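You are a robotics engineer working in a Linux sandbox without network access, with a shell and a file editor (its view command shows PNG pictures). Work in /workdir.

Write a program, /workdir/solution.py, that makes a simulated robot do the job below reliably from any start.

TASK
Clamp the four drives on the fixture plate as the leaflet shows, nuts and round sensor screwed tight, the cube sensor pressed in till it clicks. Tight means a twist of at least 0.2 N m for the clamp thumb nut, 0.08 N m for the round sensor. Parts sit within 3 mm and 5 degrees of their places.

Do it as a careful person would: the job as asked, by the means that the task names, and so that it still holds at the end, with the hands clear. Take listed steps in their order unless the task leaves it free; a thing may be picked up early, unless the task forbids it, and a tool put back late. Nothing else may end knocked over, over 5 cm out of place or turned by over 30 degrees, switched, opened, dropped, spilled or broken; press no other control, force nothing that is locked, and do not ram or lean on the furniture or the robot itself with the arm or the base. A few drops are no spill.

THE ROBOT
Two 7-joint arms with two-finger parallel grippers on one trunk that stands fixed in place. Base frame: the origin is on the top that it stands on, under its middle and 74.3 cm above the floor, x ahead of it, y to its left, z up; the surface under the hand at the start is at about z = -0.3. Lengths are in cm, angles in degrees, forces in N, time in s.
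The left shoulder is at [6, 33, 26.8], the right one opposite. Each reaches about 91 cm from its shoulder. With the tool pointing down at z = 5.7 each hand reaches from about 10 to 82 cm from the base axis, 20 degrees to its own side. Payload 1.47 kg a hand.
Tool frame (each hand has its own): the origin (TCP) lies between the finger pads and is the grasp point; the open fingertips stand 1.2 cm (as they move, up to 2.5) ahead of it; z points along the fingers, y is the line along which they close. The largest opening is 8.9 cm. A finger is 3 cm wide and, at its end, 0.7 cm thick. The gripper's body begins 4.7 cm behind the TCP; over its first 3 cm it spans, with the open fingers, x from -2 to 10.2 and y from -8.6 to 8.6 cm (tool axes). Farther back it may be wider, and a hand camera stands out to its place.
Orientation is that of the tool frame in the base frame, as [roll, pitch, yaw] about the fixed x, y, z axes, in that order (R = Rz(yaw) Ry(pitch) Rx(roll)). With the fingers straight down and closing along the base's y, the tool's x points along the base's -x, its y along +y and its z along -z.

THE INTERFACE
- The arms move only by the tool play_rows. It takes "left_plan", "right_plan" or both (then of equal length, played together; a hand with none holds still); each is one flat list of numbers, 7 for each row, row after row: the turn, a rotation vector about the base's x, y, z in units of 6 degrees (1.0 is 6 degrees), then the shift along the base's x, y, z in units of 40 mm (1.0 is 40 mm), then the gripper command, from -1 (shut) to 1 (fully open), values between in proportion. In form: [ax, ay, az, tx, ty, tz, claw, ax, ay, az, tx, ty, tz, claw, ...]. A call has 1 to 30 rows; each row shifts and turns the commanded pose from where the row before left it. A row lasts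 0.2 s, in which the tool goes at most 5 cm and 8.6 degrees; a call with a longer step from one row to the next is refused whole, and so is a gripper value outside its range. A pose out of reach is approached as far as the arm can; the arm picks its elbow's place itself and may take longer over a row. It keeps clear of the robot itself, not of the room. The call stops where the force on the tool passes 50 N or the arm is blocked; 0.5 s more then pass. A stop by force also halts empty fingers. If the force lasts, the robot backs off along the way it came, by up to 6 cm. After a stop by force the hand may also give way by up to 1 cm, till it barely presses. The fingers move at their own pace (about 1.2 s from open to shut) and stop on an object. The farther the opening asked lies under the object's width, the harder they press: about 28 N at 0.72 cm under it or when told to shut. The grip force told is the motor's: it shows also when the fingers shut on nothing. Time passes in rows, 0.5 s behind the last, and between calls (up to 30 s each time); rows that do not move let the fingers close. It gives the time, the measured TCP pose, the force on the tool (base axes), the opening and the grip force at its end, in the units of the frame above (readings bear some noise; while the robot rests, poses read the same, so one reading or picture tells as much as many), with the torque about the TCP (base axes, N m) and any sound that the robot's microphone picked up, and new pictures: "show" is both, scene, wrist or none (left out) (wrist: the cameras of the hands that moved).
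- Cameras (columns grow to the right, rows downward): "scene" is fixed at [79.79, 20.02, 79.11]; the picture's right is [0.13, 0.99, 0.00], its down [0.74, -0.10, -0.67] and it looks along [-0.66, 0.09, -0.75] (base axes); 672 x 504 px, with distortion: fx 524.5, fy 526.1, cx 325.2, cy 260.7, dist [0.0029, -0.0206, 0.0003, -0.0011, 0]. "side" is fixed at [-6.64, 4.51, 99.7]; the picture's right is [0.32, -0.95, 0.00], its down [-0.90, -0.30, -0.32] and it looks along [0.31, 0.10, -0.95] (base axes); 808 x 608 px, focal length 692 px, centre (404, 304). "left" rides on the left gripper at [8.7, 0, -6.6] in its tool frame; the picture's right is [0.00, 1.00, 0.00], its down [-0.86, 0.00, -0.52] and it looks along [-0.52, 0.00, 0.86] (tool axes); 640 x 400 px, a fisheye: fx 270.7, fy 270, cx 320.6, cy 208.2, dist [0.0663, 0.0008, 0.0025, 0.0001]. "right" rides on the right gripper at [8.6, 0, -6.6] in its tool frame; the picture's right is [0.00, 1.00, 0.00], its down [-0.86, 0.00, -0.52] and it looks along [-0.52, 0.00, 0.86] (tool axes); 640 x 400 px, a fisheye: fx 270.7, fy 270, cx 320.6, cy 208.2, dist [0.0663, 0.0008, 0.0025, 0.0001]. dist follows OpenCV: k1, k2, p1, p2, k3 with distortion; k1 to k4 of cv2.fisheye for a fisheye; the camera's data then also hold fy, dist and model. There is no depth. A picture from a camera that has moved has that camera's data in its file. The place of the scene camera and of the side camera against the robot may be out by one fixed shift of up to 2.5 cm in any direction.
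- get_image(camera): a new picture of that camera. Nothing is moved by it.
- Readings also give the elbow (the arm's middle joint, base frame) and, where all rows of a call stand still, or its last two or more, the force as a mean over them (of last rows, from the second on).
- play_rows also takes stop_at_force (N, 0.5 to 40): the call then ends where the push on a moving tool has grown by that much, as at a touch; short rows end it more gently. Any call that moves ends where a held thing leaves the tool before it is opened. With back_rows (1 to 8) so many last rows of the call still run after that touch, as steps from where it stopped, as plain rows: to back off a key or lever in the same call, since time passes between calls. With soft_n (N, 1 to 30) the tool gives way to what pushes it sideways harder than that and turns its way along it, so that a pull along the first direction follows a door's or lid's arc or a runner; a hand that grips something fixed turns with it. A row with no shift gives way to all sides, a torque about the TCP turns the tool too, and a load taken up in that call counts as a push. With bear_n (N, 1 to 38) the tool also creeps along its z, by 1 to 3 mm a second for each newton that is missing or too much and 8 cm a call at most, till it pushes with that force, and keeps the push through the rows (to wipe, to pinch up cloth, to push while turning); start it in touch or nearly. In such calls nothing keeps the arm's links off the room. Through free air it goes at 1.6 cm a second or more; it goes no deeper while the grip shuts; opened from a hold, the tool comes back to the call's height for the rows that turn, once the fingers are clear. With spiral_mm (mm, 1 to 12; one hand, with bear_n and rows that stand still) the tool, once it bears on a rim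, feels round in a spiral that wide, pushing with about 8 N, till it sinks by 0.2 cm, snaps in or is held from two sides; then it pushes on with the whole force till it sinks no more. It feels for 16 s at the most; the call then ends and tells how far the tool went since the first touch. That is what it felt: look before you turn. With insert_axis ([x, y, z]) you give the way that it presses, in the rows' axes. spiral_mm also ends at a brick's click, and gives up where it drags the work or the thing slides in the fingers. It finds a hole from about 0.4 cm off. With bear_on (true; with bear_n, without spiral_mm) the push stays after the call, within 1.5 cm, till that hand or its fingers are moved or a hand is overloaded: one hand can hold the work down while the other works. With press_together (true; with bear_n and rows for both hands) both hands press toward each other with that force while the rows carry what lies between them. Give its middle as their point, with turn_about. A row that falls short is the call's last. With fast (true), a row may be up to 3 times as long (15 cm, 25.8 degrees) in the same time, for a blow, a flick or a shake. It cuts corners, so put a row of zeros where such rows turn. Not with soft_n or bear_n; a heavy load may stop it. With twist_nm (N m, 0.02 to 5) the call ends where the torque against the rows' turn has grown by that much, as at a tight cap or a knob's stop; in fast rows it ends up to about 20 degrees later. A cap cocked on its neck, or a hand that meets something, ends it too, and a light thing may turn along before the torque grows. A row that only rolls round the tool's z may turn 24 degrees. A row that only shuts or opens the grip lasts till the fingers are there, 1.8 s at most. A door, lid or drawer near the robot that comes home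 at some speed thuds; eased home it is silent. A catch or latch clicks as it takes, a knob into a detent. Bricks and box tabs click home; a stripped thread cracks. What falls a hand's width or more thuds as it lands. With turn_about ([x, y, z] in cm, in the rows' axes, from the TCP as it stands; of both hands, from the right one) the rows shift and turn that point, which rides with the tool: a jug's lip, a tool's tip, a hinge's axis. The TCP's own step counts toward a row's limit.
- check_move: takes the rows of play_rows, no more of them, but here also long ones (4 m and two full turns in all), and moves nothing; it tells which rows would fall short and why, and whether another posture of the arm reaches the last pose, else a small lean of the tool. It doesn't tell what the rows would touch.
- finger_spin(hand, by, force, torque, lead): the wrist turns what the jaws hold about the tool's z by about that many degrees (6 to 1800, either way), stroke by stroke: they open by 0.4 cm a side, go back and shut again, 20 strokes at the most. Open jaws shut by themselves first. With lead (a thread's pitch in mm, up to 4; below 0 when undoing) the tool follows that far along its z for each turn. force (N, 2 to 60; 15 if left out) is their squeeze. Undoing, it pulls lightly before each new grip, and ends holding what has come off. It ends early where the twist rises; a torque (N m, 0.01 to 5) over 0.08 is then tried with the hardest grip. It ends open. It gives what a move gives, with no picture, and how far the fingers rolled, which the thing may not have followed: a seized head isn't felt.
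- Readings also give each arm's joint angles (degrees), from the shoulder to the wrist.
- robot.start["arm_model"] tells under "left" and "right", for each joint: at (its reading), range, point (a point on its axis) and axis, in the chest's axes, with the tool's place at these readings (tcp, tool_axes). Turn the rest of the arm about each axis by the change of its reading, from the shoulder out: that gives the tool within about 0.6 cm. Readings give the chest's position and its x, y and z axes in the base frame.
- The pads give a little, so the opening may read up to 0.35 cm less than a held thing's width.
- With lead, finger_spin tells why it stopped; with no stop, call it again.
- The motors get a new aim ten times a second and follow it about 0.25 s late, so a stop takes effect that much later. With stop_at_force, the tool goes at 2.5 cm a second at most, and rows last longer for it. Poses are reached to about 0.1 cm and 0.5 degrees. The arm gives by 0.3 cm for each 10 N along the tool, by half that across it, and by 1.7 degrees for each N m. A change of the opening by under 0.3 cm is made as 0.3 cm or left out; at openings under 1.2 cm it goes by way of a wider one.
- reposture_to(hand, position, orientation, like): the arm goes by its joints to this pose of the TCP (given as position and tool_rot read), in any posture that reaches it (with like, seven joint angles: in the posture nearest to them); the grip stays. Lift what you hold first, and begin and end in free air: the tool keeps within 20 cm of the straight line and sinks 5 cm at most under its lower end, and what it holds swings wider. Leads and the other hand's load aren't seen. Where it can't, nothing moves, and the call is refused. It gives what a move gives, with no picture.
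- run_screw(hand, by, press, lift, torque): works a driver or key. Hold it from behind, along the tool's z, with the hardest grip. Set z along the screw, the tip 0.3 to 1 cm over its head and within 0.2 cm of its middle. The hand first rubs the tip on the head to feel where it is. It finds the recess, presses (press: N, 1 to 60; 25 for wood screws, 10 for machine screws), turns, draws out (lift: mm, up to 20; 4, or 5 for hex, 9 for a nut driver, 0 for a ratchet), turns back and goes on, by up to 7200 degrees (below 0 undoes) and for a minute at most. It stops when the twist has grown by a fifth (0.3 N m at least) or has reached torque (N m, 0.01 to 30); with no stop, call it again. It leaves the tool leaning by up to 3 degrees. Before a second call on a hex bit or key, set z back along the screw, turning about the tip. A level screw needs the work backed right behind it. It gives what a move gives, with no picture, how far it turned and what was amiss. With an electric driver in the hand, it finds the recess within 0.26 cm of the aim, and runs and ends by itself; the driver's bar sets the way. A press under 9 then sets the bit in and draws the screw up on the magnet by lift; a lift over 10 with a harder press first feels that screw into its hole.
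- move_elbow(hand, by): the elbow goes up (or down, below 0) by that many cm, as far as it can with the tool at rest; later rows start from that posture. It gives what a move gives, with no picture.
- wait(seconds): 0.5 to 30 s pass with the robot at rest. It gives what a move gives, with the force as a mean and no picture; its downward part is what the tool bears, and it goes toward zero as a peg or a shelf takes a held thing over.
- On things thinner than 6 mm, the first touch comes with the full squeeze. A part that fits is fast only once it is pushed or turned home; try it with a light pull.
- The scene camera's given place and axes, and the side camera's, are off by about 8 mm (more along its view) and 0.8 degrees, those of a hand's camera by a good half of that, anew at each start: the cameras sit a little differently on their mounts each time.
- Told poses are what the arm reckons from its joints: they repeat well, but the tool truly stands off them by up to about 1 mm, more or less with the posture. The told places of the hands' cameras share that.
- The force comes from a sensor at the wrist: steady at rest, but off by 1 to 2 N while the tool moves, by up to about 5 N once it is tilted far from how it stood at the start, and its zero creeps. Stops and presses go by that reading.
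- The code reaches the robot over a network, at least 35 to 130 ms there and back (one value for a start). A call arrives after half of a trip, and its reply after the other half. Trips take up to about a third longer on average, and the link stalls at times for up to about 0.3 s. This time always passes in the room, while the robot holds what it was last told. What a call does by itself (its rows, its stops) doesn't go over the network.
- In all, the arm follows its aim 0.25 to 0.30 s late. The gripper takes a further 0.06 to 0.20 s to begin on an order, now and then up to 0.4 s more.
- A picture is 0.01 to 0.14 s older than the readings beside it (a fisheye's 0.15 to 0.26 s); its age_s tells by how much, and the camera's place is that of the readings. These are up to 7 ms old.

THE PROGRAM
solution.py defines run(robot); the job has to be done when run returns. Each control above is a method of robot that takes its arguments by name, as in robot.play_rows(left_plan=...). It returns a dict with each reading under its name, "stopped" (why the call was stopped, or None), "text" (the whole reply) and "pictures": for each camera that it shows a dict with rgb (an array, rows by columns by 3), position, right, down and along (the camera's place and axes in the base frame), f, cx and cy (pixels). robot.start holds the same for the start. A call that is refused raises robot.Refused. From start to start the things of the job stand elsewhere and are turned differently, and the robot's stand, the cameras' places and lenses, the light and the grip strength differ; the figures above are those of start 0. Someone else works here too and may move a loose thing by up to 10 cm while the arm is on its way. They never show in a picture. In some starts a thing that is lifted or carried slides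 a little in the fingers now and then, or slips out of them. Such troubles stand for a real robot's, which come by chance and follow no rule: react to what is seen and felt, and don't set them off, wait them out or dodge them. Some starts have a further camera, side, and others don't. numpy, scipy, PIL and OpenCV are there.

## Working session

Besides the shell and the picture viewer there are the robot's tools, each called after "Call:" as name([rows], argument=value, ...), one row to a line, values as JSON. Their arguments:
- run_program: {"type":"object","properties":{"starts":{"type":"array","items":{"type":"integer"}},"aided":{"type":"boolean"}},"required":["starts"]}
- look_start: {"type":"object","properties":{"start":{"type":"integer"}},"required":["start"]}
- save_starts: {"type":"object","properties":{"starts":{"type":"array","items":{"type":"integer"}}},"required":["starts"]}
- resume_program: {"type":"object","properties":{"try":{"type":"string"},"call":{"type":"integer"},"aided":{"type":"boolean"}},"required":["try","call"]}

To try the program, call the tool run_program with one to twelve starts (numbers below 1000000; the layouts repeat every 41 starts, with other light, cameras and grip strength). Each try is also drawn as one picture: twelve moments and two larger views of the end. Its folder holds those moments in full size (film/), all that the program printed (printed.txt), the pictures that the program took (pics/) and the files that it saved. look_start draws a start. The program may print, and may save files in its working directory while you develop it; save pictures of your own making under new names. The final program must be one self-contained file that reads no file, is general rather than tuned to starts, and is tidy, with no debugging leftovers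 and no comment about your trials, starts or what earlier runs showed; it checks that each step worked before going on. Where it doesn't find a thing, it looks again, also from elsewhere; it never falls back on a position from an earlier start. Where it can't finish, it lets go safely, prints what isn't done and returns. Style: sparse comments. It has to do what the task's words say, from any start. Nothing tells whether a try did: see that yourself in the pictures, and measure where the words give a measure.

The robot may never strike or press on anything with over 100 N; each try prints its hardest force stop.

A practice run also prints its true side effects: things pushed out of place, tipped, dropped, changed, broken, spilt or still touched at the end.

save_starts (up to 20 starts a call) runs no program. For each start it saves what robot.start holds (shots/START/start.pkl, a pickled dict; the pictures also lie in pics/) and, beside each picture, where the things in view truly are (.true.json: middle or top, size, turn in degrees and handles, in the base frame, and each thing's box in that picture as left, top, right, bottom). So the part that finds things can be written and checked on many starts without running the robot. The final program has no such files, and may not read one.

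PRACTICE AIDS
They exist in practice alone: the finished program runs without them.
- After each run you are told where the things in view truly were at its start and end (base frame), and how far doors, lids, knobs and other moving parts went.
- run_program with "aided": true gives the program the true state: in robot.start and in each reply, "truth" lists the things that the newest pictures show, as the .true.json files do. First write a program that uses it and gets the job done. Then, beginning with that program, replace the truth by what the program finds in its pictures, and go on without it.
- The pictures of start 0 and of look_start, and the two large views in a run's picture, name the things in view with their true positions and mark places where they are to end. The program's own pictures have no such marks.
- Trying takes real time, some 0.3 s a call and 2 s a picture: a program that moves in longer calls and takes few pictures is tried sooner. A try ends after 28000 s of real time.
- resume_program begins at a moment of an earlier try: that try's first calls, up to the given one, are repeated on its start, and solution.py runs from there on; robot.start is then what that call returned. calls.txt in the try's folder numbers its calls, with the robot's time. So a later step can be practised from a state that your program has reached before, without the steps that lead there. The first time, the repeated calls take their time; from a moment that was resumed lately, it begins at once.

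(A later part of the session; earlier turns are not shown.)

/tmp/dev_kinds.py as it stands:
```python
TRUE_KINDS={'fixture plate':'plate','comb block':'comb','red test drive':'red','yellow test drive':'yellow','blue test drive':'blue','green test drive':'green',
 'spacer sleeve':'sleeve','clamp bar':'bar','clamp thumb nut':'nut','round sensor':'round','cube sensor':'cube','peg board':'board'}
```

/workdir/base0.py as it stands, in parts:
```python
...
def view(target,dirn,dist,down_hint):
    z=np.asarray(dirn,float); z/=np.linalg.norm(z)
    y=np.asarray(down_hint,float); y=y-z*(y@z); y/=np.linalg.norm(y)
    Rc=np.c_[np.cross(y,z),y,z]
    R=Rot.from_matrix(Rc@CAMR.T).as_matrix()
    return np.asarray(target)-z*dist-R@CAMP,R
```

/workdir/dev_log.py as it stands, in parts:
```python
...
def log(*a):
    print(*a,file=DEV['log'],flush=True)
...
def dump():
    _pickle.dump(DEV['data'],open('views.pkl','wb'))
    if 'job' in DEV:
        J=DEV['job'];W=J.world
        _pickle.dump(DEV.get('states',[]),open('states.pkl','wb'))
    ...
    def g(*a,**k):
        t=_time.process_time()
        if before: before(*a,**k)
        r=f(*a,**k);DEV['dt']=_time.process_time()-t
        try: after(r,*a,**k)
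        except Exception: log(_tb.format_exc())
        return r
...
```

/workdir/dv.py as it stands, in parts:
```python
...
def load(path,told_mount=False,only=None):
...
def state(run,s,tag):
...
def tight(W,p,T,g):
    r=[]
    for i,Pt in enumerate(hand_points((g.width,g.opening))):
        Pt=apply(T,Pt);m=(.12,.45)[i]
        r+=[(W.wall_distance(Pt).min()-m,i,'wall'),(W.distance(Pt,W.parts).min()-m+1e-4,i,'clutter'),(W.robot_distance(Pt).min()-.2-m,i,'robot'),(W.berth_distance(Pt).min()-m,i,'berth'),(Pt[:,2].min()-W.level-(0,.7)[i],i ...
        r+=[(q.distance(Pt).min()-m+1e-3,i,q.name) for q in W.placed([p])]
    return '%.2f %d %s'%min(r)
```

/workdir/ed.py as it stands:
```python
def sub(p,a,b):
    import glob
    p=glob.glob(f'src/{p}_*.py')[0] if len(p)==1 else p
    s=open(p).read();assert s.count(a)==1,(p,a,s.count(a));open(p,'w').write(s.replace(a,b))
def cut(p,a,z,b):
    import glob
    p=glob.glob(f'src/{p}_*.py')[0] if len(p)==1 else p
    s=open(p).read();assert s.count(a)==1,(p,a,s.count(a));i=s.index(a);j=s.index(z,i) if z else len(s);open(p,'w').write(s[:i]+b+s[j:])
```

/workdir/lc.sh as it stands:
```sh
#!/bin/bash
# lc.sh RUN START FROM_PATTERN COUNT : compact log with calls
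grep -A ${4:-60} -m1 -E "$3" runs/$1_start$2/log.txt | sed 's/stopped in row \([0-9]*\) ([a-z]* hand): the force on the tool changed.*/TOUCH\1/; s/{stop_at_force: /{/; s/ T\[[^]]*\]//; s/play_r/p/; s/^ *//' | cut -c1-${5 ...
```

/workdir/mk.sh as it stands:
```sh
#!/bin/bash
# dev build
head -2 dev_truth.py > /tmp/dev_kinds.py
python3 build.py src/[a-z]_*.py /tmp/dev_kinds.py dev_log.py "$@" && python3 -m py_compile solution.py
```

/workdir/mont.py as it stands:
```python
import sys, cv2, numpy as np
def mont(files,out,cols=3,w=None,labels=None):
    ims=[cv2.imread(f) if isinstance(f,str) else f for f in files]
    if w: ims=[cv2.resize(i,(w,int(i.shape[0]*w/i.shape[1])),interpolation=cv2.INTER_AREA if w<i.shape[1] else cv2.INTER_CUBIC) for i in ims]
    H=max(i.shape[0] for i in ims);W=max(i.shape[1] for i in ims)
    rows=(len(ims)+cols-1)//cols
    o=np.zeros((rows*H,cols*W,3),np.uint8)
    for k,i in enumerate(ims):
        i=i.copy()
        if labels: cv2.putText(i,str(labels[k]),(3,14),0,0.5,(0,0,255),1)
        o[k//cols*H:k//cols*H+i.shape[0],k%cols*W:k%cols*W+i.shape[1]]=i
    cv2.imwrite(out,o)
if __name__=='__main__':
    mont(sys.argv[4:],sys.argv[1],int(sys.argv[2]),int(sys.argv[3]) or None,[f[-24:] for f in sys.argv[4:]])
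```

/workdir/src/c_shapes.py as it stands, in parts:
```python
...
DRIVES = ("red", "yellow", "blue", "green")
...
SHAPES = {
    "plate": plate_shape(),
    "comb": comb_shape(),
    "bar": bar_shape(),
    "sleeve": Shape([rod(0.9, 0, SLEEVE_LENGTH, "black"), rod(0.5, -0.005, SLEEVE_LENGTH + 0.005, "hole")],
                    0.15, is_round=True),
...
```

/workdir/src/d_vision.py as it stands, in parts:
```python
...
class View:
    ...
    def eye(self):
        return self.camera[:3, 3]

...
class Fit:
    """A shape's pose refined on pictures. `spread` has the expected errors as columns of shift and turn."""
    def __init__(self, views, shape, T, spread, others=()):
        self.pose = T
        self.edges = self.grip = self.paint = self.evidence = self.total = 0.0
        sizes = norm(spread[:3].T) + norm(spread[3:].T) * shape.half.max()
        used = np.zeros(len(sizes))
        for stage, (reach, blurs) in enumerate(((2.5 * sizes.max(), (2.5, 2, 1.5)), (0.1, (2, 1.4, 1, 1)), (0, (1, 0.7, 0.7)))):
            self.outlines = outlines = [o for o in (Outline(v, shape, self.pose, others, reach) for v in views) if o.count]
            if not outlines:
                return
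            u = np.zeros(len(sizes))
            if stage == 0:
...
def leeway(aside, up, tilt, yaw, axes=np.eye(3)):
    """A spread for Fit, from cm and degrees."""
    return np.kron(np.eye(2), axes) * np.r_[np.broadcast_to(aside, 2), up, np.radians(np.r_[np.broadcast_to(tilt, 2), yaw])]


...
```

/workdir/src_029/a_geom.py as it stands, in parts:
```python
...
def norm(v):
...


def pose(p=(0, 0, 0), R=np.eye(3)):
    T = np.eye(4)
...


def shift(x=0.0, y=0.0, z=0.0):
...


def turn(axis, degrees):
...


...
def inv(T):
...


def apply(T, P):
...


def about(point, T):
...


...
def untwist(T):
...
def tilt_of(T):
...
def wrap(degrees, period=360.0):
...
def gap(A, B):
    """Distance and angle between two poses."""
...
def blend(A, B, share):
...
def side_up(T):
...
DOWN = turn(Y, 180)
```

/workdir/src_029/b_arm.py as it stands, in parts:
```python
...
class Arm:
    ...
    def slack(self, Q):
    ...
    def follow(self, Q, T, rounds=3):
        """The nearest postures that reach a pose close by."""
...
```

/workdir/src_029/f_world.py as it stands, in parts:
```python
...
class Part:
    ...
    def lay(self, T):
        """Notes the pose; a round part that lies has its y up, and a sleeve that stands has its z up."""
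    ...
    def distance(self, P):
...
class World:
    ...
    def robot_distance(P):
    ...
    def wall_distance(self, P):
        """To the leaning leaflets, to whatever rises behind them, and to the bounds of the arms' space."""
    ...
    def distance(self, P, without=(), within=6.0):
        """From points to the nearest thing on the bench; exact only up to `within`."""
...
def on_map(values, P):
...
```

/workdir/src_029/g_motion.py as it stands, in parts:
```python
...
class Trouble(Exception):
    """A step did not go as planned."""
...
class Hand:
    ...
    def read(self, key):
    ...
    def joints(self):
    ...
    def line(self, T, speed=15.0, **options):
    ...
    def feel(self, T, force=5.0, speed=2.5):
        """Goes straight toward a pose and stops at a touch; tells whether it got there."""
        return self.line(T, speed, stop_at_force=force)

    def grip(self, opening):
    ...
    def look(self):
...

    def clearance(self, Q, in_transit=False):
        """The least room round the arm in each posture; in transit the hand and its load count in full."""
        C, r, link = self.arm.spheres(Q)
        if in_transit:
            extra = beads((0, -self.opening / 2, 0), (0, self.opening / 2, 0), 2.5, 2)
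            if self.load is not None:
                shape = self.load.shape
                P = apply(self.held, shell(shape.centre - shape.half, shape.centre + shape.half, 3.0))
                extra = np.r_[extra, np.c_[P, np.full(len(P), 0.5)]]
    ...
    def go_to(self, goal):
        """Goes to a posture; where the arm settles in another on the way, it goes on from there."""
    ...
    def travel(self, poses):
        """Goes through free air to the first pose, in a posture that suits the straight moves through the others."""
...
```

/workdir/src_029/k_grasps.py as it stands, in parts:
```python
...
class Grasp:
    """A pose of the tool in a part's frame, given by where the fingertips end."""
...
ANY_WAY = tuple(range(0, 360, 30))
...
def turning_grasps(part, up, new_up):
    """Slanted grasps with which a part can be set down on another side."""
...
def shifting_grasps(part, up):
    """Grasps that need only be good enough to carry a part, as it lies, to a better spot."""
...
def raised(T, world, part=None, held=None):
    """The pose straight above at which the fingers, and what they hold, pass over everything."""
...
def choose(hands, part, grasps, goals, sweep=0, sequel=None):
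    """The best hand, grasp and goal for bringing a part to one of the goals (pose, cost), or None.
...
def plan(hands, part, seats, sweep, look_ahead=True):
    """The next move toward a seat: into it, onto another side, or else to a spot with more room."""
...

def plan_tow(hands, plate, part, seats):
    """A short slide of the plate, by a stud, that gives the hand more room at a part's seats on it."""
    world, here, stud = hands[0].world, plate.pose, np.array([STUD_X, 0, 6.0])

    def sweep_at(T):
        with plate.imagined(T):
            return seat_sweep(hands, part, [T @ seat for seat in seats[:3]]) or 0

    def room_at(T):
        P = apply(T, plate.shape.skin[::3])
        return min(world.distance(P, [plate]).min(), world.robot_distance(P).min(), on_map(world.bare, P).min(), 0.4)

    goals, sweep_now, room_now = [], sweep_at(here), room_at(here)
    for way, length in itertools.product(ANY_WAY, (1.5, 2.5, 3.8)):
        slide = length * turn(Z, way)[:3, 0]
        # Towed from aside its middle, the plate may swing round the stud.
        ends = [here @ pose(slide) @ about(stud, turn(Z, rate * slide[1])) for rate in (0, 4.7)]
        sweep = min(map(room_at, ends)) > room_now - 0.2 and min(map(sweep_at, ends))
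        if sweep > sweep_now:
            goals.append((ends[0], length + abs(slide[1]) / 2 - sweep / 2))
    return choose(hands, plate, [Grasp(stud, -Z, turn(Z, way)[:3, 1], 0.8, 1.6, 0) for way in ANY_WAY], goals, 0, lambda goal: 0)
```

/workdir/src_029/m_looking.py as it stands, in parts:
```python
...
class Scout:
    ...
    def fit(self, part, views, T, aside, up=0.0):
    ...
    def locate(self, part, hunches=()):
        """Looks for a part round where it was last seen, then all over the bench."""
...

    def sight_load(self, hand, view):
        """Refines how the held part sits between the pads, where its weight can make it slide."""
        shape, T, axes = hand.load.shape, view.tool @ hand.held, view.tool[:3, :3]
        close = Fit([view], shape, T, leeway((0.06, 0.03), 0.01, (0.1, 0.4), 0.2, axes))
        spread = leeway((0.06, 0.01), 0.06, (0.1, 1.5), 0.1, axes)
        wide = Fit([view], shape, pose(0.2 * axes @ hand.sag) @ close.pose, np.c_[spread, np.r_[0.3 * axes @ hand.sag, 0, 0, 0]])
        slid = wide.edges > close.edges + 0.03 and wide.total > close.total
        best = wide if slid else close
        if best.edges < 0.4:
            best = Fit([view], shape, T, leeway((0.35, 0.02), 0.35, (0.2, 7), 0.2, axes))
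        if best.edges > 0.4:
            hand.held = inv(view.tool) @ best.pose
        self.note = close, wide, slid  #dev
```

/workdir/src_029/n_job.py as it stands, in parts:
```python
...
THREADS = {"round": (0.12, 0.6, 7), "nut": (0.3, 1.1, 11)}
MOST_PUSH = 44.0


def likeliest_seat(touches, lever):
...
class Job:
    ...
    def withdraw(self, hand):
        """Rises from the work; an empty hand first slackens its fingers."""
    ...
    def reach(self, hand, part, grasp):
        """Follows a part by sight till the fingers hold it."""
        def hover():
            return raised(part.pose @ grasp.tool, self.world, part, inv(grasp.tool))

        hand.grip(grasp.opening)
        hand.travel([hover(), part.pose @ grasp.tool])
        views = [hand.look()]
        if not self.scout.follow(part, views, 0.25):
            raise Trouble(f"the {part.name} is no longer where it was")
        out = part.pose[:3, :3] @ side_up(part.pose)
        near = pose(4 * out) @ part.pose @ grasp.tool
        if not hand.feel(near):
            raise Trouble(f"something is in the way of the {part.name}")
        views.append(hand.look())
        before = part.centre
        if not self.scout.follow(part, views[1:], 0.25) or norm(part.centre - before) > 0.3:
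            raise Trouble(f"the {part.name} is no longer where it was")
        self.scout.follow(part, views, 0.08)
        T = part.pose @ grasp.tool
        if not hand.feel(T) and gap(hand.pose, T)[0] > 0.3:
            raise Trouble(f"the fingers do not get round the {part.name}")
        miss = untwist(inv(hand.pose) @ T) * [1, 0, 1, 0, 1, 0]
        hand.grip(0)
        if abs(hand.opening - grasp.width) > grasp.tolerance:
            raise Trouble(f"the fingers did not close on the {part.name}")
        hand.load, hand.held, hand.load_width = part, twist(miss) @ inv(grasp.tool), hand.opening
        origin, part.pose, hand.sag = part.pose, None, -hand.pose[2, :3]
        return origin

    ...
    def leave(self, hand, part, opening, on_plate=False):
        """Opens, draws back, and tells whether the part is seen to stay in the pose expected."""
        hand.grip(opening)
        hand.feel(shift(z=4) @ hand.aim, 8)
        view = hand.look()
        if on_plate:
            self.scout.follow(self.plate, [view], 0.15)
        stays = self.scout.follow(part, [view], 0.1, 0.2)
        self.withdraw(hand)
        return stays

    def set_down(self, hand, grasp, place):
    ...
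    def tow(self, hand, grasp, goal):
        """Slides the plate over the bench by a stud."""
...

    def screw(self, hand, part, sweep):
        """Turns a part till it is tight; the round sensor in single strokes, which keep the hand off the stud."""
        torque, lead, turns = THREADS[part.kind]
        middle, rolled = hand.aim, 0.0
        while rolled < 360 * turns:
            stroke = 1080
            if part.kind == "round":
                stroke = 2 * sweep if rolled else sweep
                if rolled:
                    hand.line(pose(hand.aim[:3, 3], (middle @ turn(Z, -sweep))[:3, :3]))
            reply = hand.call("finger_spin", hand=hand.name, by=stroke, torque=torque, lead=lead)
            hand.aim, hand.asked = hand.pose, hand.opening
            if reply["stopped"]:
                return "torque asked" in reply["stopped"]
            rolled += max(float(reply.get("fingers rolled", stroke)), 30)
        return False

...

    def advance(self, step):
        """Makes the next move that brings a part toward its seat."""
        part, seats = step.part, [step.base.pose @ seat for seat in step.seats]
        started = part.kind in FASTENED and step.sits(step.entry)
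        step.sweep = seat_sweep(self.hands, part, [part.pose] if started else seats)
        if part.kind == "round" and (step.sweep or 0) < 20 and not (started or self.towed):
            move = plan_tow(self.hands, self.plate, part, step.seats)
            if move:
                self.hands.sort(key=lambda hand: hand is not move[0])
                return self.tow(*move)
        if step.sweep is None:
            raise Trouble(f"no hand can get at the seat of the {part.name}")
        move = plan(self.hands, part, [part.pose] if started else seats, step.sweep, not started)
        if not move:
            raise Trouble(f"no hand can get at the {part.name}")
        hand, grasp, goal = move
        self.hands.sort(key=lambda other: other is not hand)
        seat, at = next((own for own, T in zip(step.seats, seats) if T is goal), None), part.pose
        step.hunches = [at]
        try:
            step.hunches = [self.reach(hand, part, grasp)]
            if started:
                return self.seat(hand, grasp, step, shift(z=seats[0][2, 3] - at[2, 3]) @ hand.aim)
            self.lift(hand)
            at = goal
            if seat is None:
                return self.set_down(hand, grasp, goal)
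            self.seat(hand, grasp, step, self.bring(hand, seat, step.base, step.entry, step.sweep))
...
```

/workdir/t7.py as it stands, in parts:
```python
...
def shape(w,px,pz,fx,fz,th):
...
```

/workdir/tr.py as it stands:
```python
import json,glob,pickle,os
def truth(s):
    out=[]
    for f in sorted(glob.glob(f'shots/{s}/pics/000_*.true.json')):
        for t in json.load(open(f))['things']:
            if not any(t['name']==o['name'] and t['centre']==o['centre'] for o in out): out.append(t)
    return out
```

```bash
cd /workdir && for f in runs/0{16,17,18,19,20,21,22,24,25,29}_*/log.txt; do [ -f $f ] && grep -B2 "TROUBLE.*slipped" $f | grep -v "^--" | sed -E 's/ r\[[^]]*\]//; s/ F\[[^]]*\]//; s/ T\[[^]]*\]//; s/ q\[[^]]*\]//; s/play_r/p/; s/stop_at_force//; s/^ +//; s/TROUBLE the//; s/slipped.*//' | cut -c1-52 | paste - - - | sed "s|^|$(echo $f | cut -c6-16) |"; done
```

```text
016_start0/ #290 697.2 l p1  p[24.7,39.73,7.77] w0.68/27.8  	#291 699.0 l p5 {: 38} p[24.71,39.72,10.31] w0.0/22.	 yellow drive 
016_start0/ #364 803.1 l p1  p[25.02,37.18,7.94] w0.68/27.7  	#365 804.7 l p5 {: 38} p[25.05,37.18,10.51] w0.16/1.	 green drive 
016_start6/ #59 112.5 l p1  p[35.91,29.38,3.81] w1.73/28.3  	#60 113.7 l p6 {: 38} p[35.9,29.4,5.03] w0.0/22.9  s	 round sensor 
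022_start0/ #269 664.3 l p1  p[25.41,34.61,7.95] w0.68/27.3  	#270 666.1 l p6 {: 38} p[25.46,34.61,10.5] w0.0/21.9	 red drive 
022_start3/ #159 370.8 r p8  p[48.96,19.1,17.22] w2.01/28.1  	#160 372.7 r repost  p[25.73,17.88,17.43] w0.0/22.4 	 first comb 
022_start6/ #320 719.3 l p6 {: 38} p[38.46,64.66,6.21] w1.98/28.	#321 720.9 l p8  p[38.42,64.67,13.29] w0.0/21.6  sto	 second comb 
022_start6/ #482 990.0 l p6 {: 38} p[16.86,61.38,10.3] w0.67/27.	#483 991.5 l p7  p[16.8,61.37,17.35] w0.0/21.7  stop	 blue drive 
022_start6/ #554 1102.7 l p5 {: 38} p[43.04,32.52,10.18] w1.76/2	#555 1104.1 l p7  p[43.02,32.6,16.51] w0.0/22.0  sto	 first sleeve 
024_start20 #610 1314.0 l p6 {: 38} p[46.56,-0.43,4.87] w1.6/27.	#611 1315.3 l p8  p[46.57,-0.48,11.3] w0.0/20.7  sto	 cube sensor 
024_start20 #670 1403.3 r repost  p[47.09,2.63,23.12] w1.6/28.0 	#671 1406.2 r repost  p[39.45,34.76,30.6] w0.0/22.7 	 cube sensor 
025_start17 #83 147.1 r p8  p[40.87,-8.33,15.95] w1.75/27.9  	#84 148.9 r repost  p[40.72,-8.41,15.83] w0.0/22.9 d	 round sensor 
025_start17 #140 242.1 l p6 {: 38} p[41.11,-9.79,4.89] w1.56/28.	#141 243.9 l p8  p[41.14,-9.74,13.06] w0.0/22.6  sto	 round sensor 
025_start22 #177 392.9 r p1  p[40.44,11.07,3.37] w1.99/27.8  	#178 394.9 r p5 {: 38} p[40.44,11.07,5.91] w0.0/14.2	 first comb 
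025_start22 #573 1406.3 r p8  p[26.92,-3.75,16.72] w1.6/28.2  	#574 1408.7 r repost  p[32.25,-5.66,15.61] w0.0/21.0	 cube sensor 
025_start23 #483 847.8 l p1  p[41.36,33.61,1.83] w3.01/27.9  	#484 849.3 l p6 {: 38} p[41.37,33.6,3.83] w0.0/10.1 	 clamp bar 
029_start27 load v18 close e0.39 n55 wide e0.40  by [-0.04 -0.03	#87 160.6 r p27 {: 5.0} p[46.8,-4.77,11.55] w0.0/22.	 round sensor 
029_start29 #391 753.6 l p5 {: 38} p[42.98,16.26,4.78] w3.0/28.2	#392 754.9 l p8  p[42.97,16.28,9.15] w0.0/16.7  stop	 clamp bar 
029_start29 #508 1096.0 l p6 {: 38} p[15.11,15.94,5.03] w2.56/0.	#509 1096.6 l p8  p[15.09,15.95,5.38] w0.0/21.0  sto	 second thumb nut 
029_start8/ #105 182.1 r p5 {: 38} p[42.97,-15.75,5.38] w1.57/0.	#106 183.1 r p8  p[42.92,-15.78,6.42] w0.0/22.8  sto	 round sensor 
029_start8/ #259 559.3 r p5 {: 38} p[45.73,14.51,5.79] w2.0/28.1	#260 561.1 r p8  p[45.77,14.52,15.19] w0.0/17.7  sto	 second comb 
```

```bash
cd /workdir && ./lc.sh 029 8 "second comb slipped" 26 170 | grep -v "^#" | cut -c1-170; grep -c . /dev/null; grep "PLAN second comb" runs/029_start8/log.txt | head -3
```

```text
TROUBLE the second comb slipped out of the fingers
LOCATE second comb
fit v47 second comb 4 0.25 e0.27 p0.91 s0.24 n518 moved [ 0.88 -0.3   0.1 ] off[-0.48 -0.12  0.64] yaw-0.4 tilt2.8/90
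fit v47 second comb 4 0.25 e0.17 p0.79 s0.13 n242 moved [-0.04 -0.1  -1.  ] off[-3.78 -9.14 -0.96] yaw0.7 tilt2.4/0
fit v47 second comb 4 0.25 e0.16 p0.75 s0.12 n255 moved [ 0.06 -0.05 -0.85] off[-3.68 -9.09 -0.51] yaw0.9 tilt2.5/0
fit v47 clamp bar 4 0.25 e0.75 p0.91 s0.69 n474 moved [-0.01  0.06 -0.01] off[0.02 0.01 0.04] yaw0.1 tilt0.0/0
find second comb True ([0.61, 0.53, 0.52], [0.11, 0.12, 0.72, 0.63, 0.1, 0.63, 0.72, 0.1, 0.08, 0.3, 0.13, 0.12]) s0.72 6s
LOCATED second comb [47.11 14.19  0.76] off[ 0.01 -0.01  0.06] yaw0.1 tilt88.9/90
PLAN second comb sweep 0 None 0s
TROUBLE no hand can get at the second comb
LOCATE second comb
fit v51 second comb 4 0.25 e0.74 p0.99 s0.73 n475 moved [ 0.02 -0.   -0.  ] off[ 0.03 -0.01  0.06] yaw0.2 tilt88.4/90
fit v51 second comb 4 0.25 e0.21 p0.90 s0.19 n516 moved [ 0.8  -0.12 -0.01] off[-0.57  0.07  0.53] yaw-1.8 tilt4.0/90
fit v51 second comb 4 0.25 e0.18 p0.83 s0.15 n221 moved [-0.02  0.23 -1.06] off[-3.76 -8.81 -1.01] yaw0.2 tilt2.7/0
fit v51 second comb 4 0.25 e0.15 p0.73 s0.11 n238 moved [ 0.13 -0.04 -0.79] off[-3.61 -9.08 -0.45] yaw1.6 tilt0.8/0
fit v51 clamp bar 4 0.25 e0.77 p0.92 s0.70 n466 moved [ 0.01  0.   -0.  ] off[0.03 0.01 0.04] yaw0.1 tilt0.0/0
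LOCATED second comb [47.13 14.19  0.76] off[ 0.03 -0.01  0.06] yaw0.2 tilt88.7/90
0
PLAN second comb sweep 0 ('right', 'cost 0.0', 'open 3.20', 'seat', array([21.16, 11.56,  1.04])) 0s
PLAN second comb sweep 0 None 0s
PLAN second comb sweep 0 None 0s
```

```bash
cd /workdir && cat > t54.py <<'E'
from dv import *
J,W,st=state('029',8,'second comb');_,H,V=load('runs/029_start8',True,lambda k,d,D:k in(48,49,52));p=st.part;p.lay(V[52].d['parts']['second comb'][1])
up=side_up(p.pose);print(up,p.centre,W.wall_distance(apply(p.pose,p.shape.corners)).min())
import collections
for name,gs in (('turn',list(turning_grasps(p,up,Z))),('shift',list(shifting_grasps(p,up)))):
    print(name,sorted([tight(W,p,p.pose@g.tool,g) for g in gs],key=lambda s:-float(s.split()[0]))[:6])
cv2.imwrite('v/a.png',np.hstack([V[i].rgb[...,::-1] for i in(48,49)]))
E
OMP_NUM_THREADS=1 python3 t54.py
```

```text
[0. 1. 0.] [47.129 14.193  0.761] 0.27600195331594385
turn ['-0.65 1 wall', '-0.65 1 wall', '-0.65 1 wall', '-0.65 1 wall']
shift ['-0.65 1 wall', '-0.65 1 wall', '-0.65 1 wall', '-0.65 1 wall', '-0.65 1 wall', '-0.65 1 wall']
```

View /workdir/v/a.png

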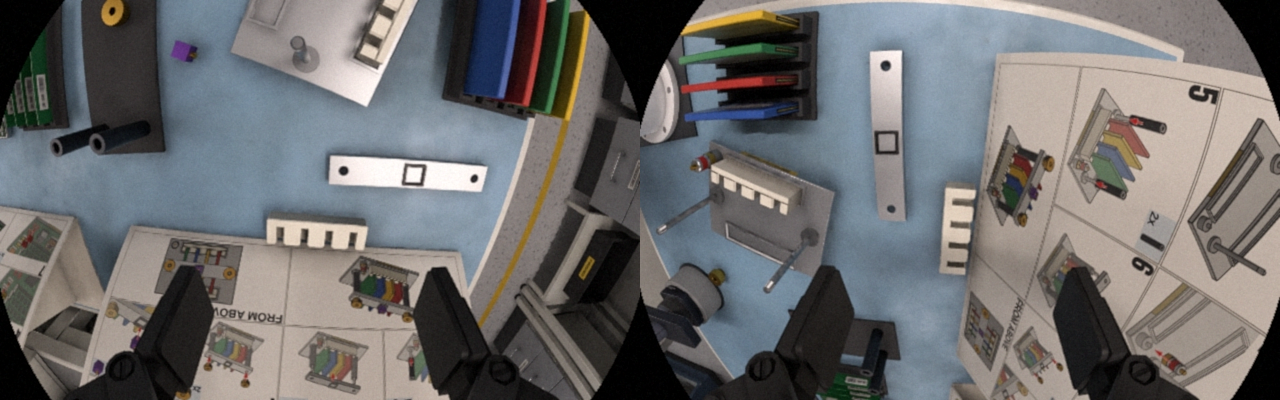

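```bash
cd /workdir && cat > t55.py <<'E'
from dv import *
out=[]
for path in sorted(glob.glob('runs/02[2459]_start*'))[int(sys.argv[1])::2]:
    W,H,V=load(path,True,lambda k,d,D:d['load'])
    for i,v in enumerate(V):
        if not v: continue
        d=v.d
        if not V[i-1]: held=d['held'];nth=0
        else: nth+=1
        if nth>1: continue
        k=d['parts'][d['load']][0];sh=SHAPES[k];T=v.tool@held;axes=v.tool[:3,:3];sag=-v.tool[2,:3]
        c=[t for t in d['truth'] if TRUE_KINDS.get(t['name'])==k]
        if not c: continue
        t=min(c,key=lambda t:norm(apply(T,sh.centre)-t['centre']))
        fits=[Fit([v],sh,T,leeway((0.06, 0.03), 0.01, (0.1, 0.4), 0.2, axes))]
        fits.append(Fit([v],sh,pose(0.2 * axes @ sag) @ fits[0].pose, np.c_[leeway((0.06, 0.01), 0.06, (0.1, 1.5), 0.1, axes), np.r_[0.3 * axes @ sag, 0, 0, 0]]))
        for s in (0,.3,.6,.85):
            for a in (-4.5,0,4.5):
                fits.append(Fit([v],sh,about(v.tool[:3,3],turn(axes[:,1],a))@pose(s*axes@sag)@T,leeway((.06,.03),.08,(.1,.7),.2,axes)))
        out.append(dict(run=path[5:],i=i,nth=nth,k=k,tilt=abs(wrap(t['tilt']-tilt_of(T),180)),e0=axes.T@(apply(T,sh.centre)-t['centre']),
            f=np.array([[f.grip,f.edges,f.paint,f.total,f.evidence,*(axes.T@(apply(f.pose,sh.centre)-t['centre'])),np.degrees(untwist(f.pose@inv(T))[3:]@axes[:,1])] for f in fits])))
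pickle.dump(out,open(f'/tmp/loads{sys.argv[1]}.pkl','wb'))
E
export OMP_NUM_THREADS=1; python3 t55.py 0 & python3 t55.py 1; wait
cat > t56.py <<'E'
import pickle,numpy as np
np.set_printoptions(precision=2,suppress=True,linewidth=200)
D=sum((pickle.load(open(f'/tmp/loads{i}.pkl','rb')) for i in (0,1)),[])
grp=lambda k:'drive' if k in('red','yellow','blue','green') else k
def err(d,j):
    f=d['f'][j];return np.hypot(f[5],f[7])+.05*max(0,abs(abs(f[8])-d['tilt'])-1)
def old(f):
    return 1 if f[1,1]>f[0,1]+.03 and f[1,3]>f[0,3] else 0
def rule(wg,we,m,mr):
    def r(f):
        s=wg*f[:,0]+we*f[:,1]*f[:,2]/max(f[:,2].max(),.01)-m*(np.arange(len(f))>0)-mr*np.abs(f[:,8])/4.5
        return s.argmax()
    return r
R={'old':old,'best':None}
for wg,we in((0,1),(.3,.7),(.6,.4)):
    for m,mr in((.03,.02),(.05,.02),(.03,.04),(.05,.05)): R[f'{wg} {m} {mr}']=rule(wg,we,m,mr)
for n,r in R.items():
    print('%-14s'%n,end='')
    for g in('drive','comb','bar','sleeve','nut','cube','round'):
        S=[d for d in D if grp(d['k'])==g];sl=np.array([np.hypot(*d['e0'][[0,2]])>.24 or d['tilt']>2.4 for d in S])
        e=np.array([err(d,r(d['f'])) if r else min(err(d,j) for j in range(14)) for d in S])
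        print(f'{g[:2]} {(e[~sl]>.25).sum()}/{(~sl).sum()} {(e[sl]>.25).sum()}/{sl.sum()} |',end=' ')
    print()
E
python3 t56.py
```

```text
old           dr 2/271 7/27 | co 0/152 0/12 | ba 0/97 0/1 | sl 2/147 0/1 | nu 7/166 0/2 | cu 22/158 6/16 | ro 6/216 14/23 | 
best          dr 0/271 0/27 | co 0/152 0/12 | ba 0/97 0/1 | sl 0/147 0/1 | nu 0/166 0/2 | cu 0/158 0/16 | ro 0/216 2/23 | 
0 0.03 0.02   dr 25/271 3/27 | co 0/152 0/12 | ba 0/97 0/1 | sl 13/147 0/1 | nu 11/166 0/2 | cu 37/158 6/16 | ro 20/216 13/23 | 
0 0.05 0.02   dr 14/271 5/27 | co 0/152 0/12 | ba 0/97 0/1 | sl 6/147 0/1 | nu 6/166 1/2 | cu 25/158 6/16 | ro 8/216 13/23 | 
0 0.03 0.04   dr 17/271 2/27 | co 0/152 0/12 | ba 0/97 0/1 | sl 6/147 0/1 | nu 6/166 0/2 | cu 25/158 6/16 | ro 11/216 13/23 | 
0 0.05 0.05   dr 8/271 5/27 | co 0/152 0/12 | ba 0/97 0/1 | sl 1/147 0/1 | nu 3/166 1/2 | cu 20/158 6/16 | ro 5/216 12/23 | 
0.3 0.03 0.02 dr 15/271 2/27 | co 0/152 0/12 | ba 0/97 0/1 | sl 3/147 0/1 | nu 9/166 0/2 | cu 39/158 6/16 | ro 13/216 13/23 | 
0.3 0.05 0.02 dr 8/271 2/27 | co 0/152 0/12 | ba 0/97 0/1 | sl 1/147 0/1 | nu 6/166 1/2 | cu 30/158 7/16 | ro 5/216 14/23 | 
0.3 0.03 0.04 dr 9/271 2/27 | co 0/152 0/12 | ba 0/97 0/1 | sl 1/147 0/1 | nu 6/166 0/2 | cu 31/158 6/16 | ro 6/216 13/23 | 
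0.3 0.05 0.05 dr 5/271 3/27 | co 0/152 0/12 | ba 0/97 0/1 | sl 1/147 0/1 | nu 4/166 2/2 | cu 19/158 6/16 | ro 5/216 14/23 | 
0.6 0.03 0.02 dr 12/271 2/27 | co 0/152 0/12 | ba 0/97 0/1 | sl 2/147 0/1 | nu 9/166 0/2 | cu 38/158 6/16 | ro 11/216 15/23 | 
0.6 0.05 0.02 dr 7/271 2/27 | co 0/152 0/12 | ba 0/97 0/1 | sl 1/147 0/1 | nu 6/166 2/2 | cu 31/158 7/16 | ro 7/216 16/23 | 
0.6 0.03 0.04 dr 7/271 1/27 | co 0/152 0/12 | ba 0/97 0/1 | sl 2/147 0/1 | nu 5/166 0/2 | cu 35/158 5/16 | ro 8/216 15/23 | 
0.6 0.05 0.05 dr 4/271 1/27 | co 0/152 0/12 | ba 0/97 0/1 | sl 1/147 0/1 | nu 4/166 2/2 | cu 21/158 6/16 | ro 5/216 15/23 | 
```

```bash
cd /workdir && python3 - <<'E'
from ed import *
sub('t56.py',"        return s.argmax()","        s[1]=-1;return s.argmax()")
sub('t56.py',"for wg,we in((0,1),(.3,.7),(.6,.4)):","for wg,we in((.5,.5),(.7,.3),(1,0)):")
sub('t56.py',"((.03,.02),(.05,.02),(.03,.04),(.05,.05))","((.05,.05),(.07,.04),(.09,.03))")
E
python3 t56.py; sed -i 's|f\[:,1\]\*f\[:,2\]/max(f\[:,2\].max(),.01)|f[:,1]*f[:,2]|' t56.py;  python3 t56.py | sed -n 3,8p
```

```text
old           dr 2/271 7/27 | co 0/152 0/12 | ba 0/97 0/1 | sl 2/147 0/1 | nu 7/166 0/2 | cu 22/158 6/16 | ro 6/216 14/23 | 
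best          dr 0/271 0/27 | co 0/152 0/12 | ba 0/97 0/1 | sl 0/147 0/1 | nu 0/166 0/2 | cu 0/158 0/16 | ro 0/216 2/23 | 
0.5 0.05 0.05 dr 4/271 2/27 | co 0/152 0/12 | ba 0/97 0/1 | sl 1/147 0/1 | nu 4/166 2/2 | cu 19/158 6/16 | ro 5/216 15/23 | 
0.5 0.07 0.04 dr 1/271 3/27 | co 0/152 0/12 | ba 0/97 0/1 | sl 1/147 0/1 | nu 4/166 2/2 | cu 22/158 5/16 | ro 5/216 14/23 | 
0.5 0.09 0.03 dr 0/271 4/27 | co 0/152 0/12 | ba 0/97 0/1 | sl 1/147 0/1 | nu 2/166 2/2 | cu 21/158 5/16 | ro 5/216 14/23 | 
0.7 0.05 0.05 dr 5/271 2/27 | co 0/152 0/12 | ba 0/97 0/1 | sl 1/147 0/1 | nu 3/166 2/2 | cu 26/158 7/16 | ro 5/216 15/23 | 
0.7 0.07 0.04 dr 2/271 3/27 | co 0/152 0/12 | ba 0/97 0/1 | sl 1/147 0/1 | nu 4/166 2/2 | cu 24/158 6/16 | ro 5/216 14/23 | 
0.7 0.09 0.03 dr 1/271 3/27 | co 0/152 0/12 | ba 0/97 0/1 | sl 1/147 0/1 | nu 2/166 2/2 | cu 22/158 5/16 | ro 5/216 14/23 | 
1 0.05 0.05   dr 6/271 2/27 | co 0/152 0/12 | ba 0/97 0/1 | sl 1/147 0/1 | nu 3/166 2/2 | cu 31/158 8/16 | ro 6/216 15/23 | 
1 0.07 0.04   dr 4/271 3/27 | co 0/152 0/12 | ba 0/97 0/1 | sl 1/147 0/1 | nu 4/166 2/2 | cu 31/158 6/16 | ro 5/216 14/23 | 
1 0.09 0.03   dr 3/271 3/27 | co 0/152 0/12 | ba 0/97 0/1 | sl 1/147 0/1 | nu 2/166 2/2 | cu 30/158 6/16 | ro 5/216 14/23 | 
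0.5 0.05 0.05 dr 3/271 2/27 | co 0/152 0/12 | ba 0/97 0/1 | sl 1/147 0/1 | nu 3/166 2/2 | cu 20/158 5/16 | ro 5/216 15/23 | 
0.5 0.07 0.04 dr 1/271 3/27 | co 0/152 0/12 | ba 0/97 0/1 | sl 1/147 0/1 | nu 4/166 2/2 | cu 21/158 5/16 | ro 5/216 14/23 | 
0.5 0.09 0.03 dr 0/271 4/27 | co 0/152 0/12 | ba 0/97 0/1 | sl 1/147 0/1 | nu 2/166 2/2 | cu 21/158 5/16 | ro 5/216 14/23 | 
0.7 0.05 0.05 dr 5/271 2/27 | co 0/152 0/12 | ba 0/97 0/1 | sl 1/147 0/1 | nu 3/166 2/2 | cu 26/158 7/16 | ro 5/216 15/23 | 
0.7 0.07 0.04 dr 2/271 3/27 | co 0/152 0/12 | ba 0/97 0/1 | sl 1/147 0/1 | nu 4/166 2/2 | cu 22/158 5/16 | ro 5/216 14/23 | 
0.7 0.09 0.03 dr 1/271 3/27 | co 0/152 0/12 | ba 0/97 0/1 | sl 1/147 0/1 | nu 2/166 2/2 | cu 22/158 5/16 | ro 5/216 14/23 | 
```

```bash
cd /workdir && cat resume.py && python3 - <<'E'
from ed import *
import re
s=open('src/d_vision.py').read().replace('self.grip','self.firmness');open('src/d_vision.py','w').write(s)
cut('m','    def sight_load',None,'''    def sight_load(self, hand, view):
        """Refines how the held part sits between the pads, where it can slide down and pivot."""
        shape, T, axes = hand.load.shape, view.tool @ hand.held, view.tool[:3, :3]
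        slides = [about(view.tool[:3, 3], turn(axes[:, 1], angle)) @ pose(drop * axes @ hand.sag)
                  for drop in (0, 0.3, 0.6, 0.85) for angle in (0, -4.5, 4.5)]
        steady = Fit([view], shape, T, leeway((0.06, 0.03), 0.01, (0.1, 0.4), 0.2, axes))
        slid = [Fit([view], shape, slide @ T, leeway((0.06, 0.03), 0.08, (0.1, 0.7), 0.2, axes)) for slide in slides]
        best = max([steady] + slid, key=lambda fit: fit.firmness + fit.score + 0.12 * (fit is steady) - gap(T, fit.pose)[1] / 50)
        self.note = steady, best, best is not steady  #dev
        if best.edges < 0.4:
            best = Fit([view], shape, T, leeway((0.35, 0.02), 0.35, (0.2, 7), 0.2, axes))
        if best.edges > 0.4:
            hand.held = inv(view.tool) @ best.pose
''')
sub('g','''    def clearance(self, Q''','''    def look_askance(self):
        """A view after a roll of the wrist, where there is room for that."""
        for roll in (-65, 65) if self.joints[6] > 0 else (65, -65):
            q = self.joints + roll * np.eye(7)[6]
            if self.arm.slack(q).min() > 2 and self.clearance(q[None], True)[0] > 1.2 and self.go_to(q):
                return [self.look()]
        return []

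    def clearance(self, Q''')
sub('n','''        view = hand.look()
        if on_plate:
            self.scout.follow(self.plate, [view], 0.15)
        stays = self.scout.follow(part, [view], 0.1, 0.2)
        self.withdraw(hand)
        return stays
''','''        views = [hand.look()]
        self.withdraw(hand)
        if part.kind in SEEN_END_ON:
            views += hand.look_askance()
        if on_plate:
            self.scout.follow(self.plate, views, 0.15)
        return self.scout.follow(part, views, 0.1, 0.2)
''')
sub('n','MOST_PUSH = 44.0\n','MOST_PUSH = 44.0\nSEEN_END_ON = ("comb",) + DRIVES\n')
sub('n','''    def screw(self''','''    def drag(self, part, hand, touch, goal):
        """Slides a part that the fingers cannot get round, with the shut fingertips on its top."""
        T = part.pose @ touch.tool
        hand.grip(0)
        hand.travel([raised(T, self.world), T, goal @ touch.tool])
        hand.shunned.append(T)
        if not hand.feel(shift(z=1) @ T) or hand.feel(shift(z=-0.5) @ T, 3, 1.0):
            raise Trouble(f"the fingertips do not meet the {part.name}")
        hand.line(shift(z=-0.2) @ hand.aim)
        hand.feel(goal @ inv(part.pose) @ hand.aim, 15, 1.5)
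        self.withdraw(hand)
        self.scout.locate(part, [blend(part.pose, goal, share) for share in (0.5, 0.75, 1)])

    def screw(self''')
sub('n','''            if move:
                self.hands.sort(key=lambda hand: hand is not move[0])
                return self.tow(*move)
''','''            if move:
                return self.tow(*self.begin(move))
''')
sub('n','''        if not move:
            raise Trouble(f"no hand can get at the {part.name}")
        hand, grasp, goal = move
        self.hands.sort(key=lambda other: other is not hand)
''','''        if not move:
            move = None if started else plan_drag(self.hands, part)
            if not move:
                raise Trouble(f"no hand can get at the {part.name}")
            return self.drag(part, *self.begin(move))
        hand, grasp, goal = self.begin(move)
''')
sub('n','''    def advance(self''','''    def begin(self, move):
        """Puts the hand that makes a move first in the list."""
        self.hands.sort(key=lambda hand: hand is not move[0])
        return move

    def advance(self''')
sub('k','''def plan_tow(''','''def plan_drag(hands, part):
    """A touch on a part's top, and a short slide from there toward more room."""
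    world, back = hands[0].world, inv(part.pose)
    P = apply(part.pose, part.shape.skin)
    top = P[np.argmax(P[:, 2] - 0.5 * norm((P - part.centre)[:, :2]))]

    def room(slide):
        return np.min([world.distance(P + slide, [part]), world.robot_distance(P + slide) - 2, on_map(world.bare, P + slide)], 0)

    goals, touches = [], []
    for way, length in itertools.product(ANY_WAY, (2.5, 4.5)):
        rooms = [room(slide) for slide in np.linspace(0, length, 5)[:, None] * turn(Z, way)[:3, 0]]
        if np.min(rooms) > min(rooms[0].min() - 0.2, 0) and rooms[-1].mean() > rooms[0].mean():
            goals.append((pose(length * turn(Z, way)[:3, 0]) @ part.pose, -5 * (rooms[-1].mean() + rooms[-1].min())))
    for way, lean in itertools.product(ANY_WAY, (0, -20, 20, -40, 40)):
        along, closing, approach = (turn(Z, way) @ DOWN @ turn(Y, lean))[:3, :3].T
        tip = top + 1.4 * np.sign(round(along[2], 3)) * along
        touches.append(Grasp(apply(back, tip), back[:3, :3] @ approach, back[:3, :3] @ closing, 0, 0, abs(lean) / 5))
    return choose(hands, part, touches, goals)


def plan_tow(''')
E
cat >> t54.py <<'E'
t0=time.time();m=plan_drag(J.hands,p);print(m[0].name,(p.pose@m[1].tool).round(2),(m[2]-p.pose)[:3,3],time.time()-t0)
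p.lay(m[2]);S=[st.base.pose@a for a in st.seats];print(plan(J.hands,p,S,0))
E
OMP_NUM_THREADS=1 python3 t54.py
```

```text
# resume.py RUN START TAG : dev build that starts from the state saved at that step
import sys,pickle,zlib,base64,os,numpy as np
run,s,tag=sys.argv[1:4]
st=[x for x in pickle.load(open(f'runs/{run}_start{s}/states.pkl','rb')) if x['tag']==tag][0]
st['maps']=[(m.dtype.name,m.astype(np.float16).tobytes()) for m in st['maps']]
def plain(x):
    if isinstance(x,np.ndarray): return ('arr',x.tolist())
    if isinstance(x,(list,tuple)): return [plain(y) for y in x]
    return x.item() if isinstance(x,np.generic) else x
blob=base64.b64encode(zlib.compress(pickle.dumps({k:plain(v) for k,v in st.items()}),9))
open('/tmp/dev_resume.py','w').write(f'''
import zlib,base64
def _arr(x): return np.array(x[1]) if isinstance(x,tuple) else [_arr(y) for y in x] if isinstance(x,list) else x
ST={{k:_arr(v) for k,v in _pickle.loads(zlib.decompress(base64.b64decode({blob!r}))).items()}}
def _resume(self):
    J=DEV['job'];W=J.world;W.level=ST['level'];DEV['n']=ST['n']
    W.leaflets,W.bench,W.clutter,W.bare=[np.frombuffer(b,np.float16).reshape(GRID.shape[:2]).astype(t) for t,b in ST['maps']]
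    W.inland=(ndimage.distance_transform_edt(W.bench)-ndimage.distance_transform_edt(~W.bench))*CELL
    W.parts+=[Part(k,n) for k,n,_,_ in ST['parts'][len(W.parts):]]
    for p,(k,n,T,l) in zip(W.parts,ST['parts']): p.pose,p.last_seen=T,l
    J.hands.sort(key=lambda h:h.name!=ST['hands'][0][0])
    for h,x in zip(J.hands,ST['hands']): h.mount,h.gains,h.aim,h.asked=x[1:]
    for s,x in zip(J.steps,ST['steps']): s.done,s.fastened=x
    for p in W.parts:
        if p.pose is not None: p.lay(W.settled(p,p.pose))
    for s in J.steps:
        if s.done: self.build_in(s)
Scout.survey=_resume
_do0=Job.do
Job.do=lambda self,step:step.done or _do0(self,step)
''')
os.system('./mk.sh /tmp/dev_resume.py '+' '.join(sys.argv[4:]));print('call',st['n'])
[0. 1. 0.] [47.129 14.193  0.761] 0.27600195331594385
turn ['-0.65 1 wall', '-0.65 1 wall', '-0.65 1 wall', '-0.65 1 wall']
shift ['-0.65 1 wall', '-0.65 1 wall', '-0.65 1 wall', '-0.65 1 wall', '-0.65 1 wall', '-0.65 1 wall']
left [[-1.    0.    0.   47.07]
 [ 0.    1.   -0.   14.29]
 [-0.    0.   -1.    4.12]
 [ 0.    0.    0.    1.  ]] [-2.25  -3.897  0.   ] 0.36310791969299316
(<g_motion.Hand object at 0x7f1737769090>, <k_grasps.Grasp object at 0x7f1723f6f8c0>, array([[ 0.   , -0.   ,  1.   , 38.1  ],
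       [ 1.   ,  0.   , -0.   ,  7.2  ],
       [ 0.   ,  1.   ,  0.   ,  0.741],
       [ 0.   ,  0.   ,  0.   ,  1.   ]]))
```

```bash
cd /workdir && python3 - <<'E'
from ed import *
sub('resume.py',"    for s,x in zip(J.steps","    for h in J.hands:\n        if gap(h.aim,h.pose)[0]>.5: h.aim,h.asked=h.pose,h.opening\n    for s,x in zip(J.steps")
E
cat > exp_drag.py <<'E'
_do1=Job.do
def _exp(self,step):
    if step.part.kind in('round','comb','red'): return _do1(self,step)
    if step.part.kind in('bar','nut','cube'):
        m=plan_drag(self.hands,step.part);log('DRAG',step.part.name,step.part.centre,m and (m[2]-step.part.pose)[:3,3])
        with contextlib.suppress(Trouble):
            if m: self.drag(step.part,*self.begin(m))
Job.do=_exp
E
python3 resume.py 029 8 "second comb" exp_drag.py; grep -A3 "second comb slipped" runs/029_start8/log.txt | cut -c1-60
```

```text
call 242
TROUBLE the second comb slipped out of the fingers
   #261 562.0 r play_r1  p[45.77,14.53,16.29] r[180.0,0.2,-9
LOCATE second comb
   #262 563.1 r repost  p[45.78,7.36,19.4] r[-179.9,-6.0,-90
```

Call:
resume_program(try="029_start8", call=260, aided=true)

```text
start 8: the program ran to its end; ended at 1071 s after 354 calls; force stops 0; side effects: none; picture: runs/030_start8/film.png
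truly, at the start (base frame, cm): fixture plate middle [23.0, 15.9, 5.3], turned 158.0 degrees; comb block middle [37.5, 7.0, 1.2], turned 69.0 degrees; comb block middle [45.8, 14.3, 1.2], turned 82.0 degrees; red test drive middle [27.2, 31.2, 3.8], turned -96.0 degrees; yellow test drive middle [27.7, 36.4, 3.8], turned -96.0 degrees; blue test drive middle [26.9, 28.7, 3.8], turned -96.0 degrees; green test drive middle [27.4, 33.8, 3.8], turned -96.0 degrees; spacer sleeve middle [35.2, -4.2, 4.0], turned -92.0 degrees; spacer sleeve middle [35.0, -9.8, 4.0], turned -92.0 degrees; clamp bar middle [40.4, 24.0, 0.5], turned 88.0 degrees; clamp thumb nut middle [8.4, 4.4, 0.7], turned -99.0 degrees; clamp thumb nut middle [22.9, -5.3, 1.3], turned -116.0 degrees; round sensor middle [44.0, 2.5, 0.6], turned 76.0 degrees; cube sensor middle [28.1, 1.8, 0.5], turned 63.0 degrees; drive fixture leaflet middle [58.4, 10.6, 13.0], turned -95.0 degrees; peg board middle [28.9, -6.8, 0.8], turned -92.0 degrees
truly, at the end (base frame, cm): fixture plate middle [23.1, 16.1, 5.3], turned 157.0 degrees; comb block middle [24.9, 20.6, 2.5], turned 157.0 degrees; comb block middle [21.3, 11.6, 2.5], turned -23.0 degrees; red test drive middle [26.7, 14.5, 5.3], turned 158.0 degrees; yellow test drive middle [27.7, 36.4, 3.8], turned -96.0 degrees; blue test drive middle [26.9, 28.6, 3.8], turned -96.0 degrees; green test drive middle [27.4, 33.8, 3.8], turned -96.0 degrees; spacer sleeve middle [35.2, -4.2, 4.0], turned -92.0 degrees; spacer sleeve middle [35.0, -9.8, 4.0], turned -92.0 degrees; clamp bar middle [41.6, 22.1, 0.5], turned 88.0 degrees; clamp thumb nut middle [8.3, 4.4, 0.7], turned -99.0 degrees; clamp thumb nut middle [21.1, -5.3, 1.5], turned -101.0 degrees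; round sensor middle [18.3, 23.7, 3.7], turned -81.0 degrees; cube sensor middle [31.9, 4.0, 0.5], turned 63.0 degrees
truly, parts that move: laser marker power switch turns from -7 (shut) to 7 (open) degrees: -7 at the start, -7 to -7 on the way, -7 at the end
Trying again: the second comb is no longer where it was.
Not done: yellow drive, blue drive, green drive, first sleeve, second sleeve, clamp bar, first thumb nut, second thumb nut, cube sensor.
```

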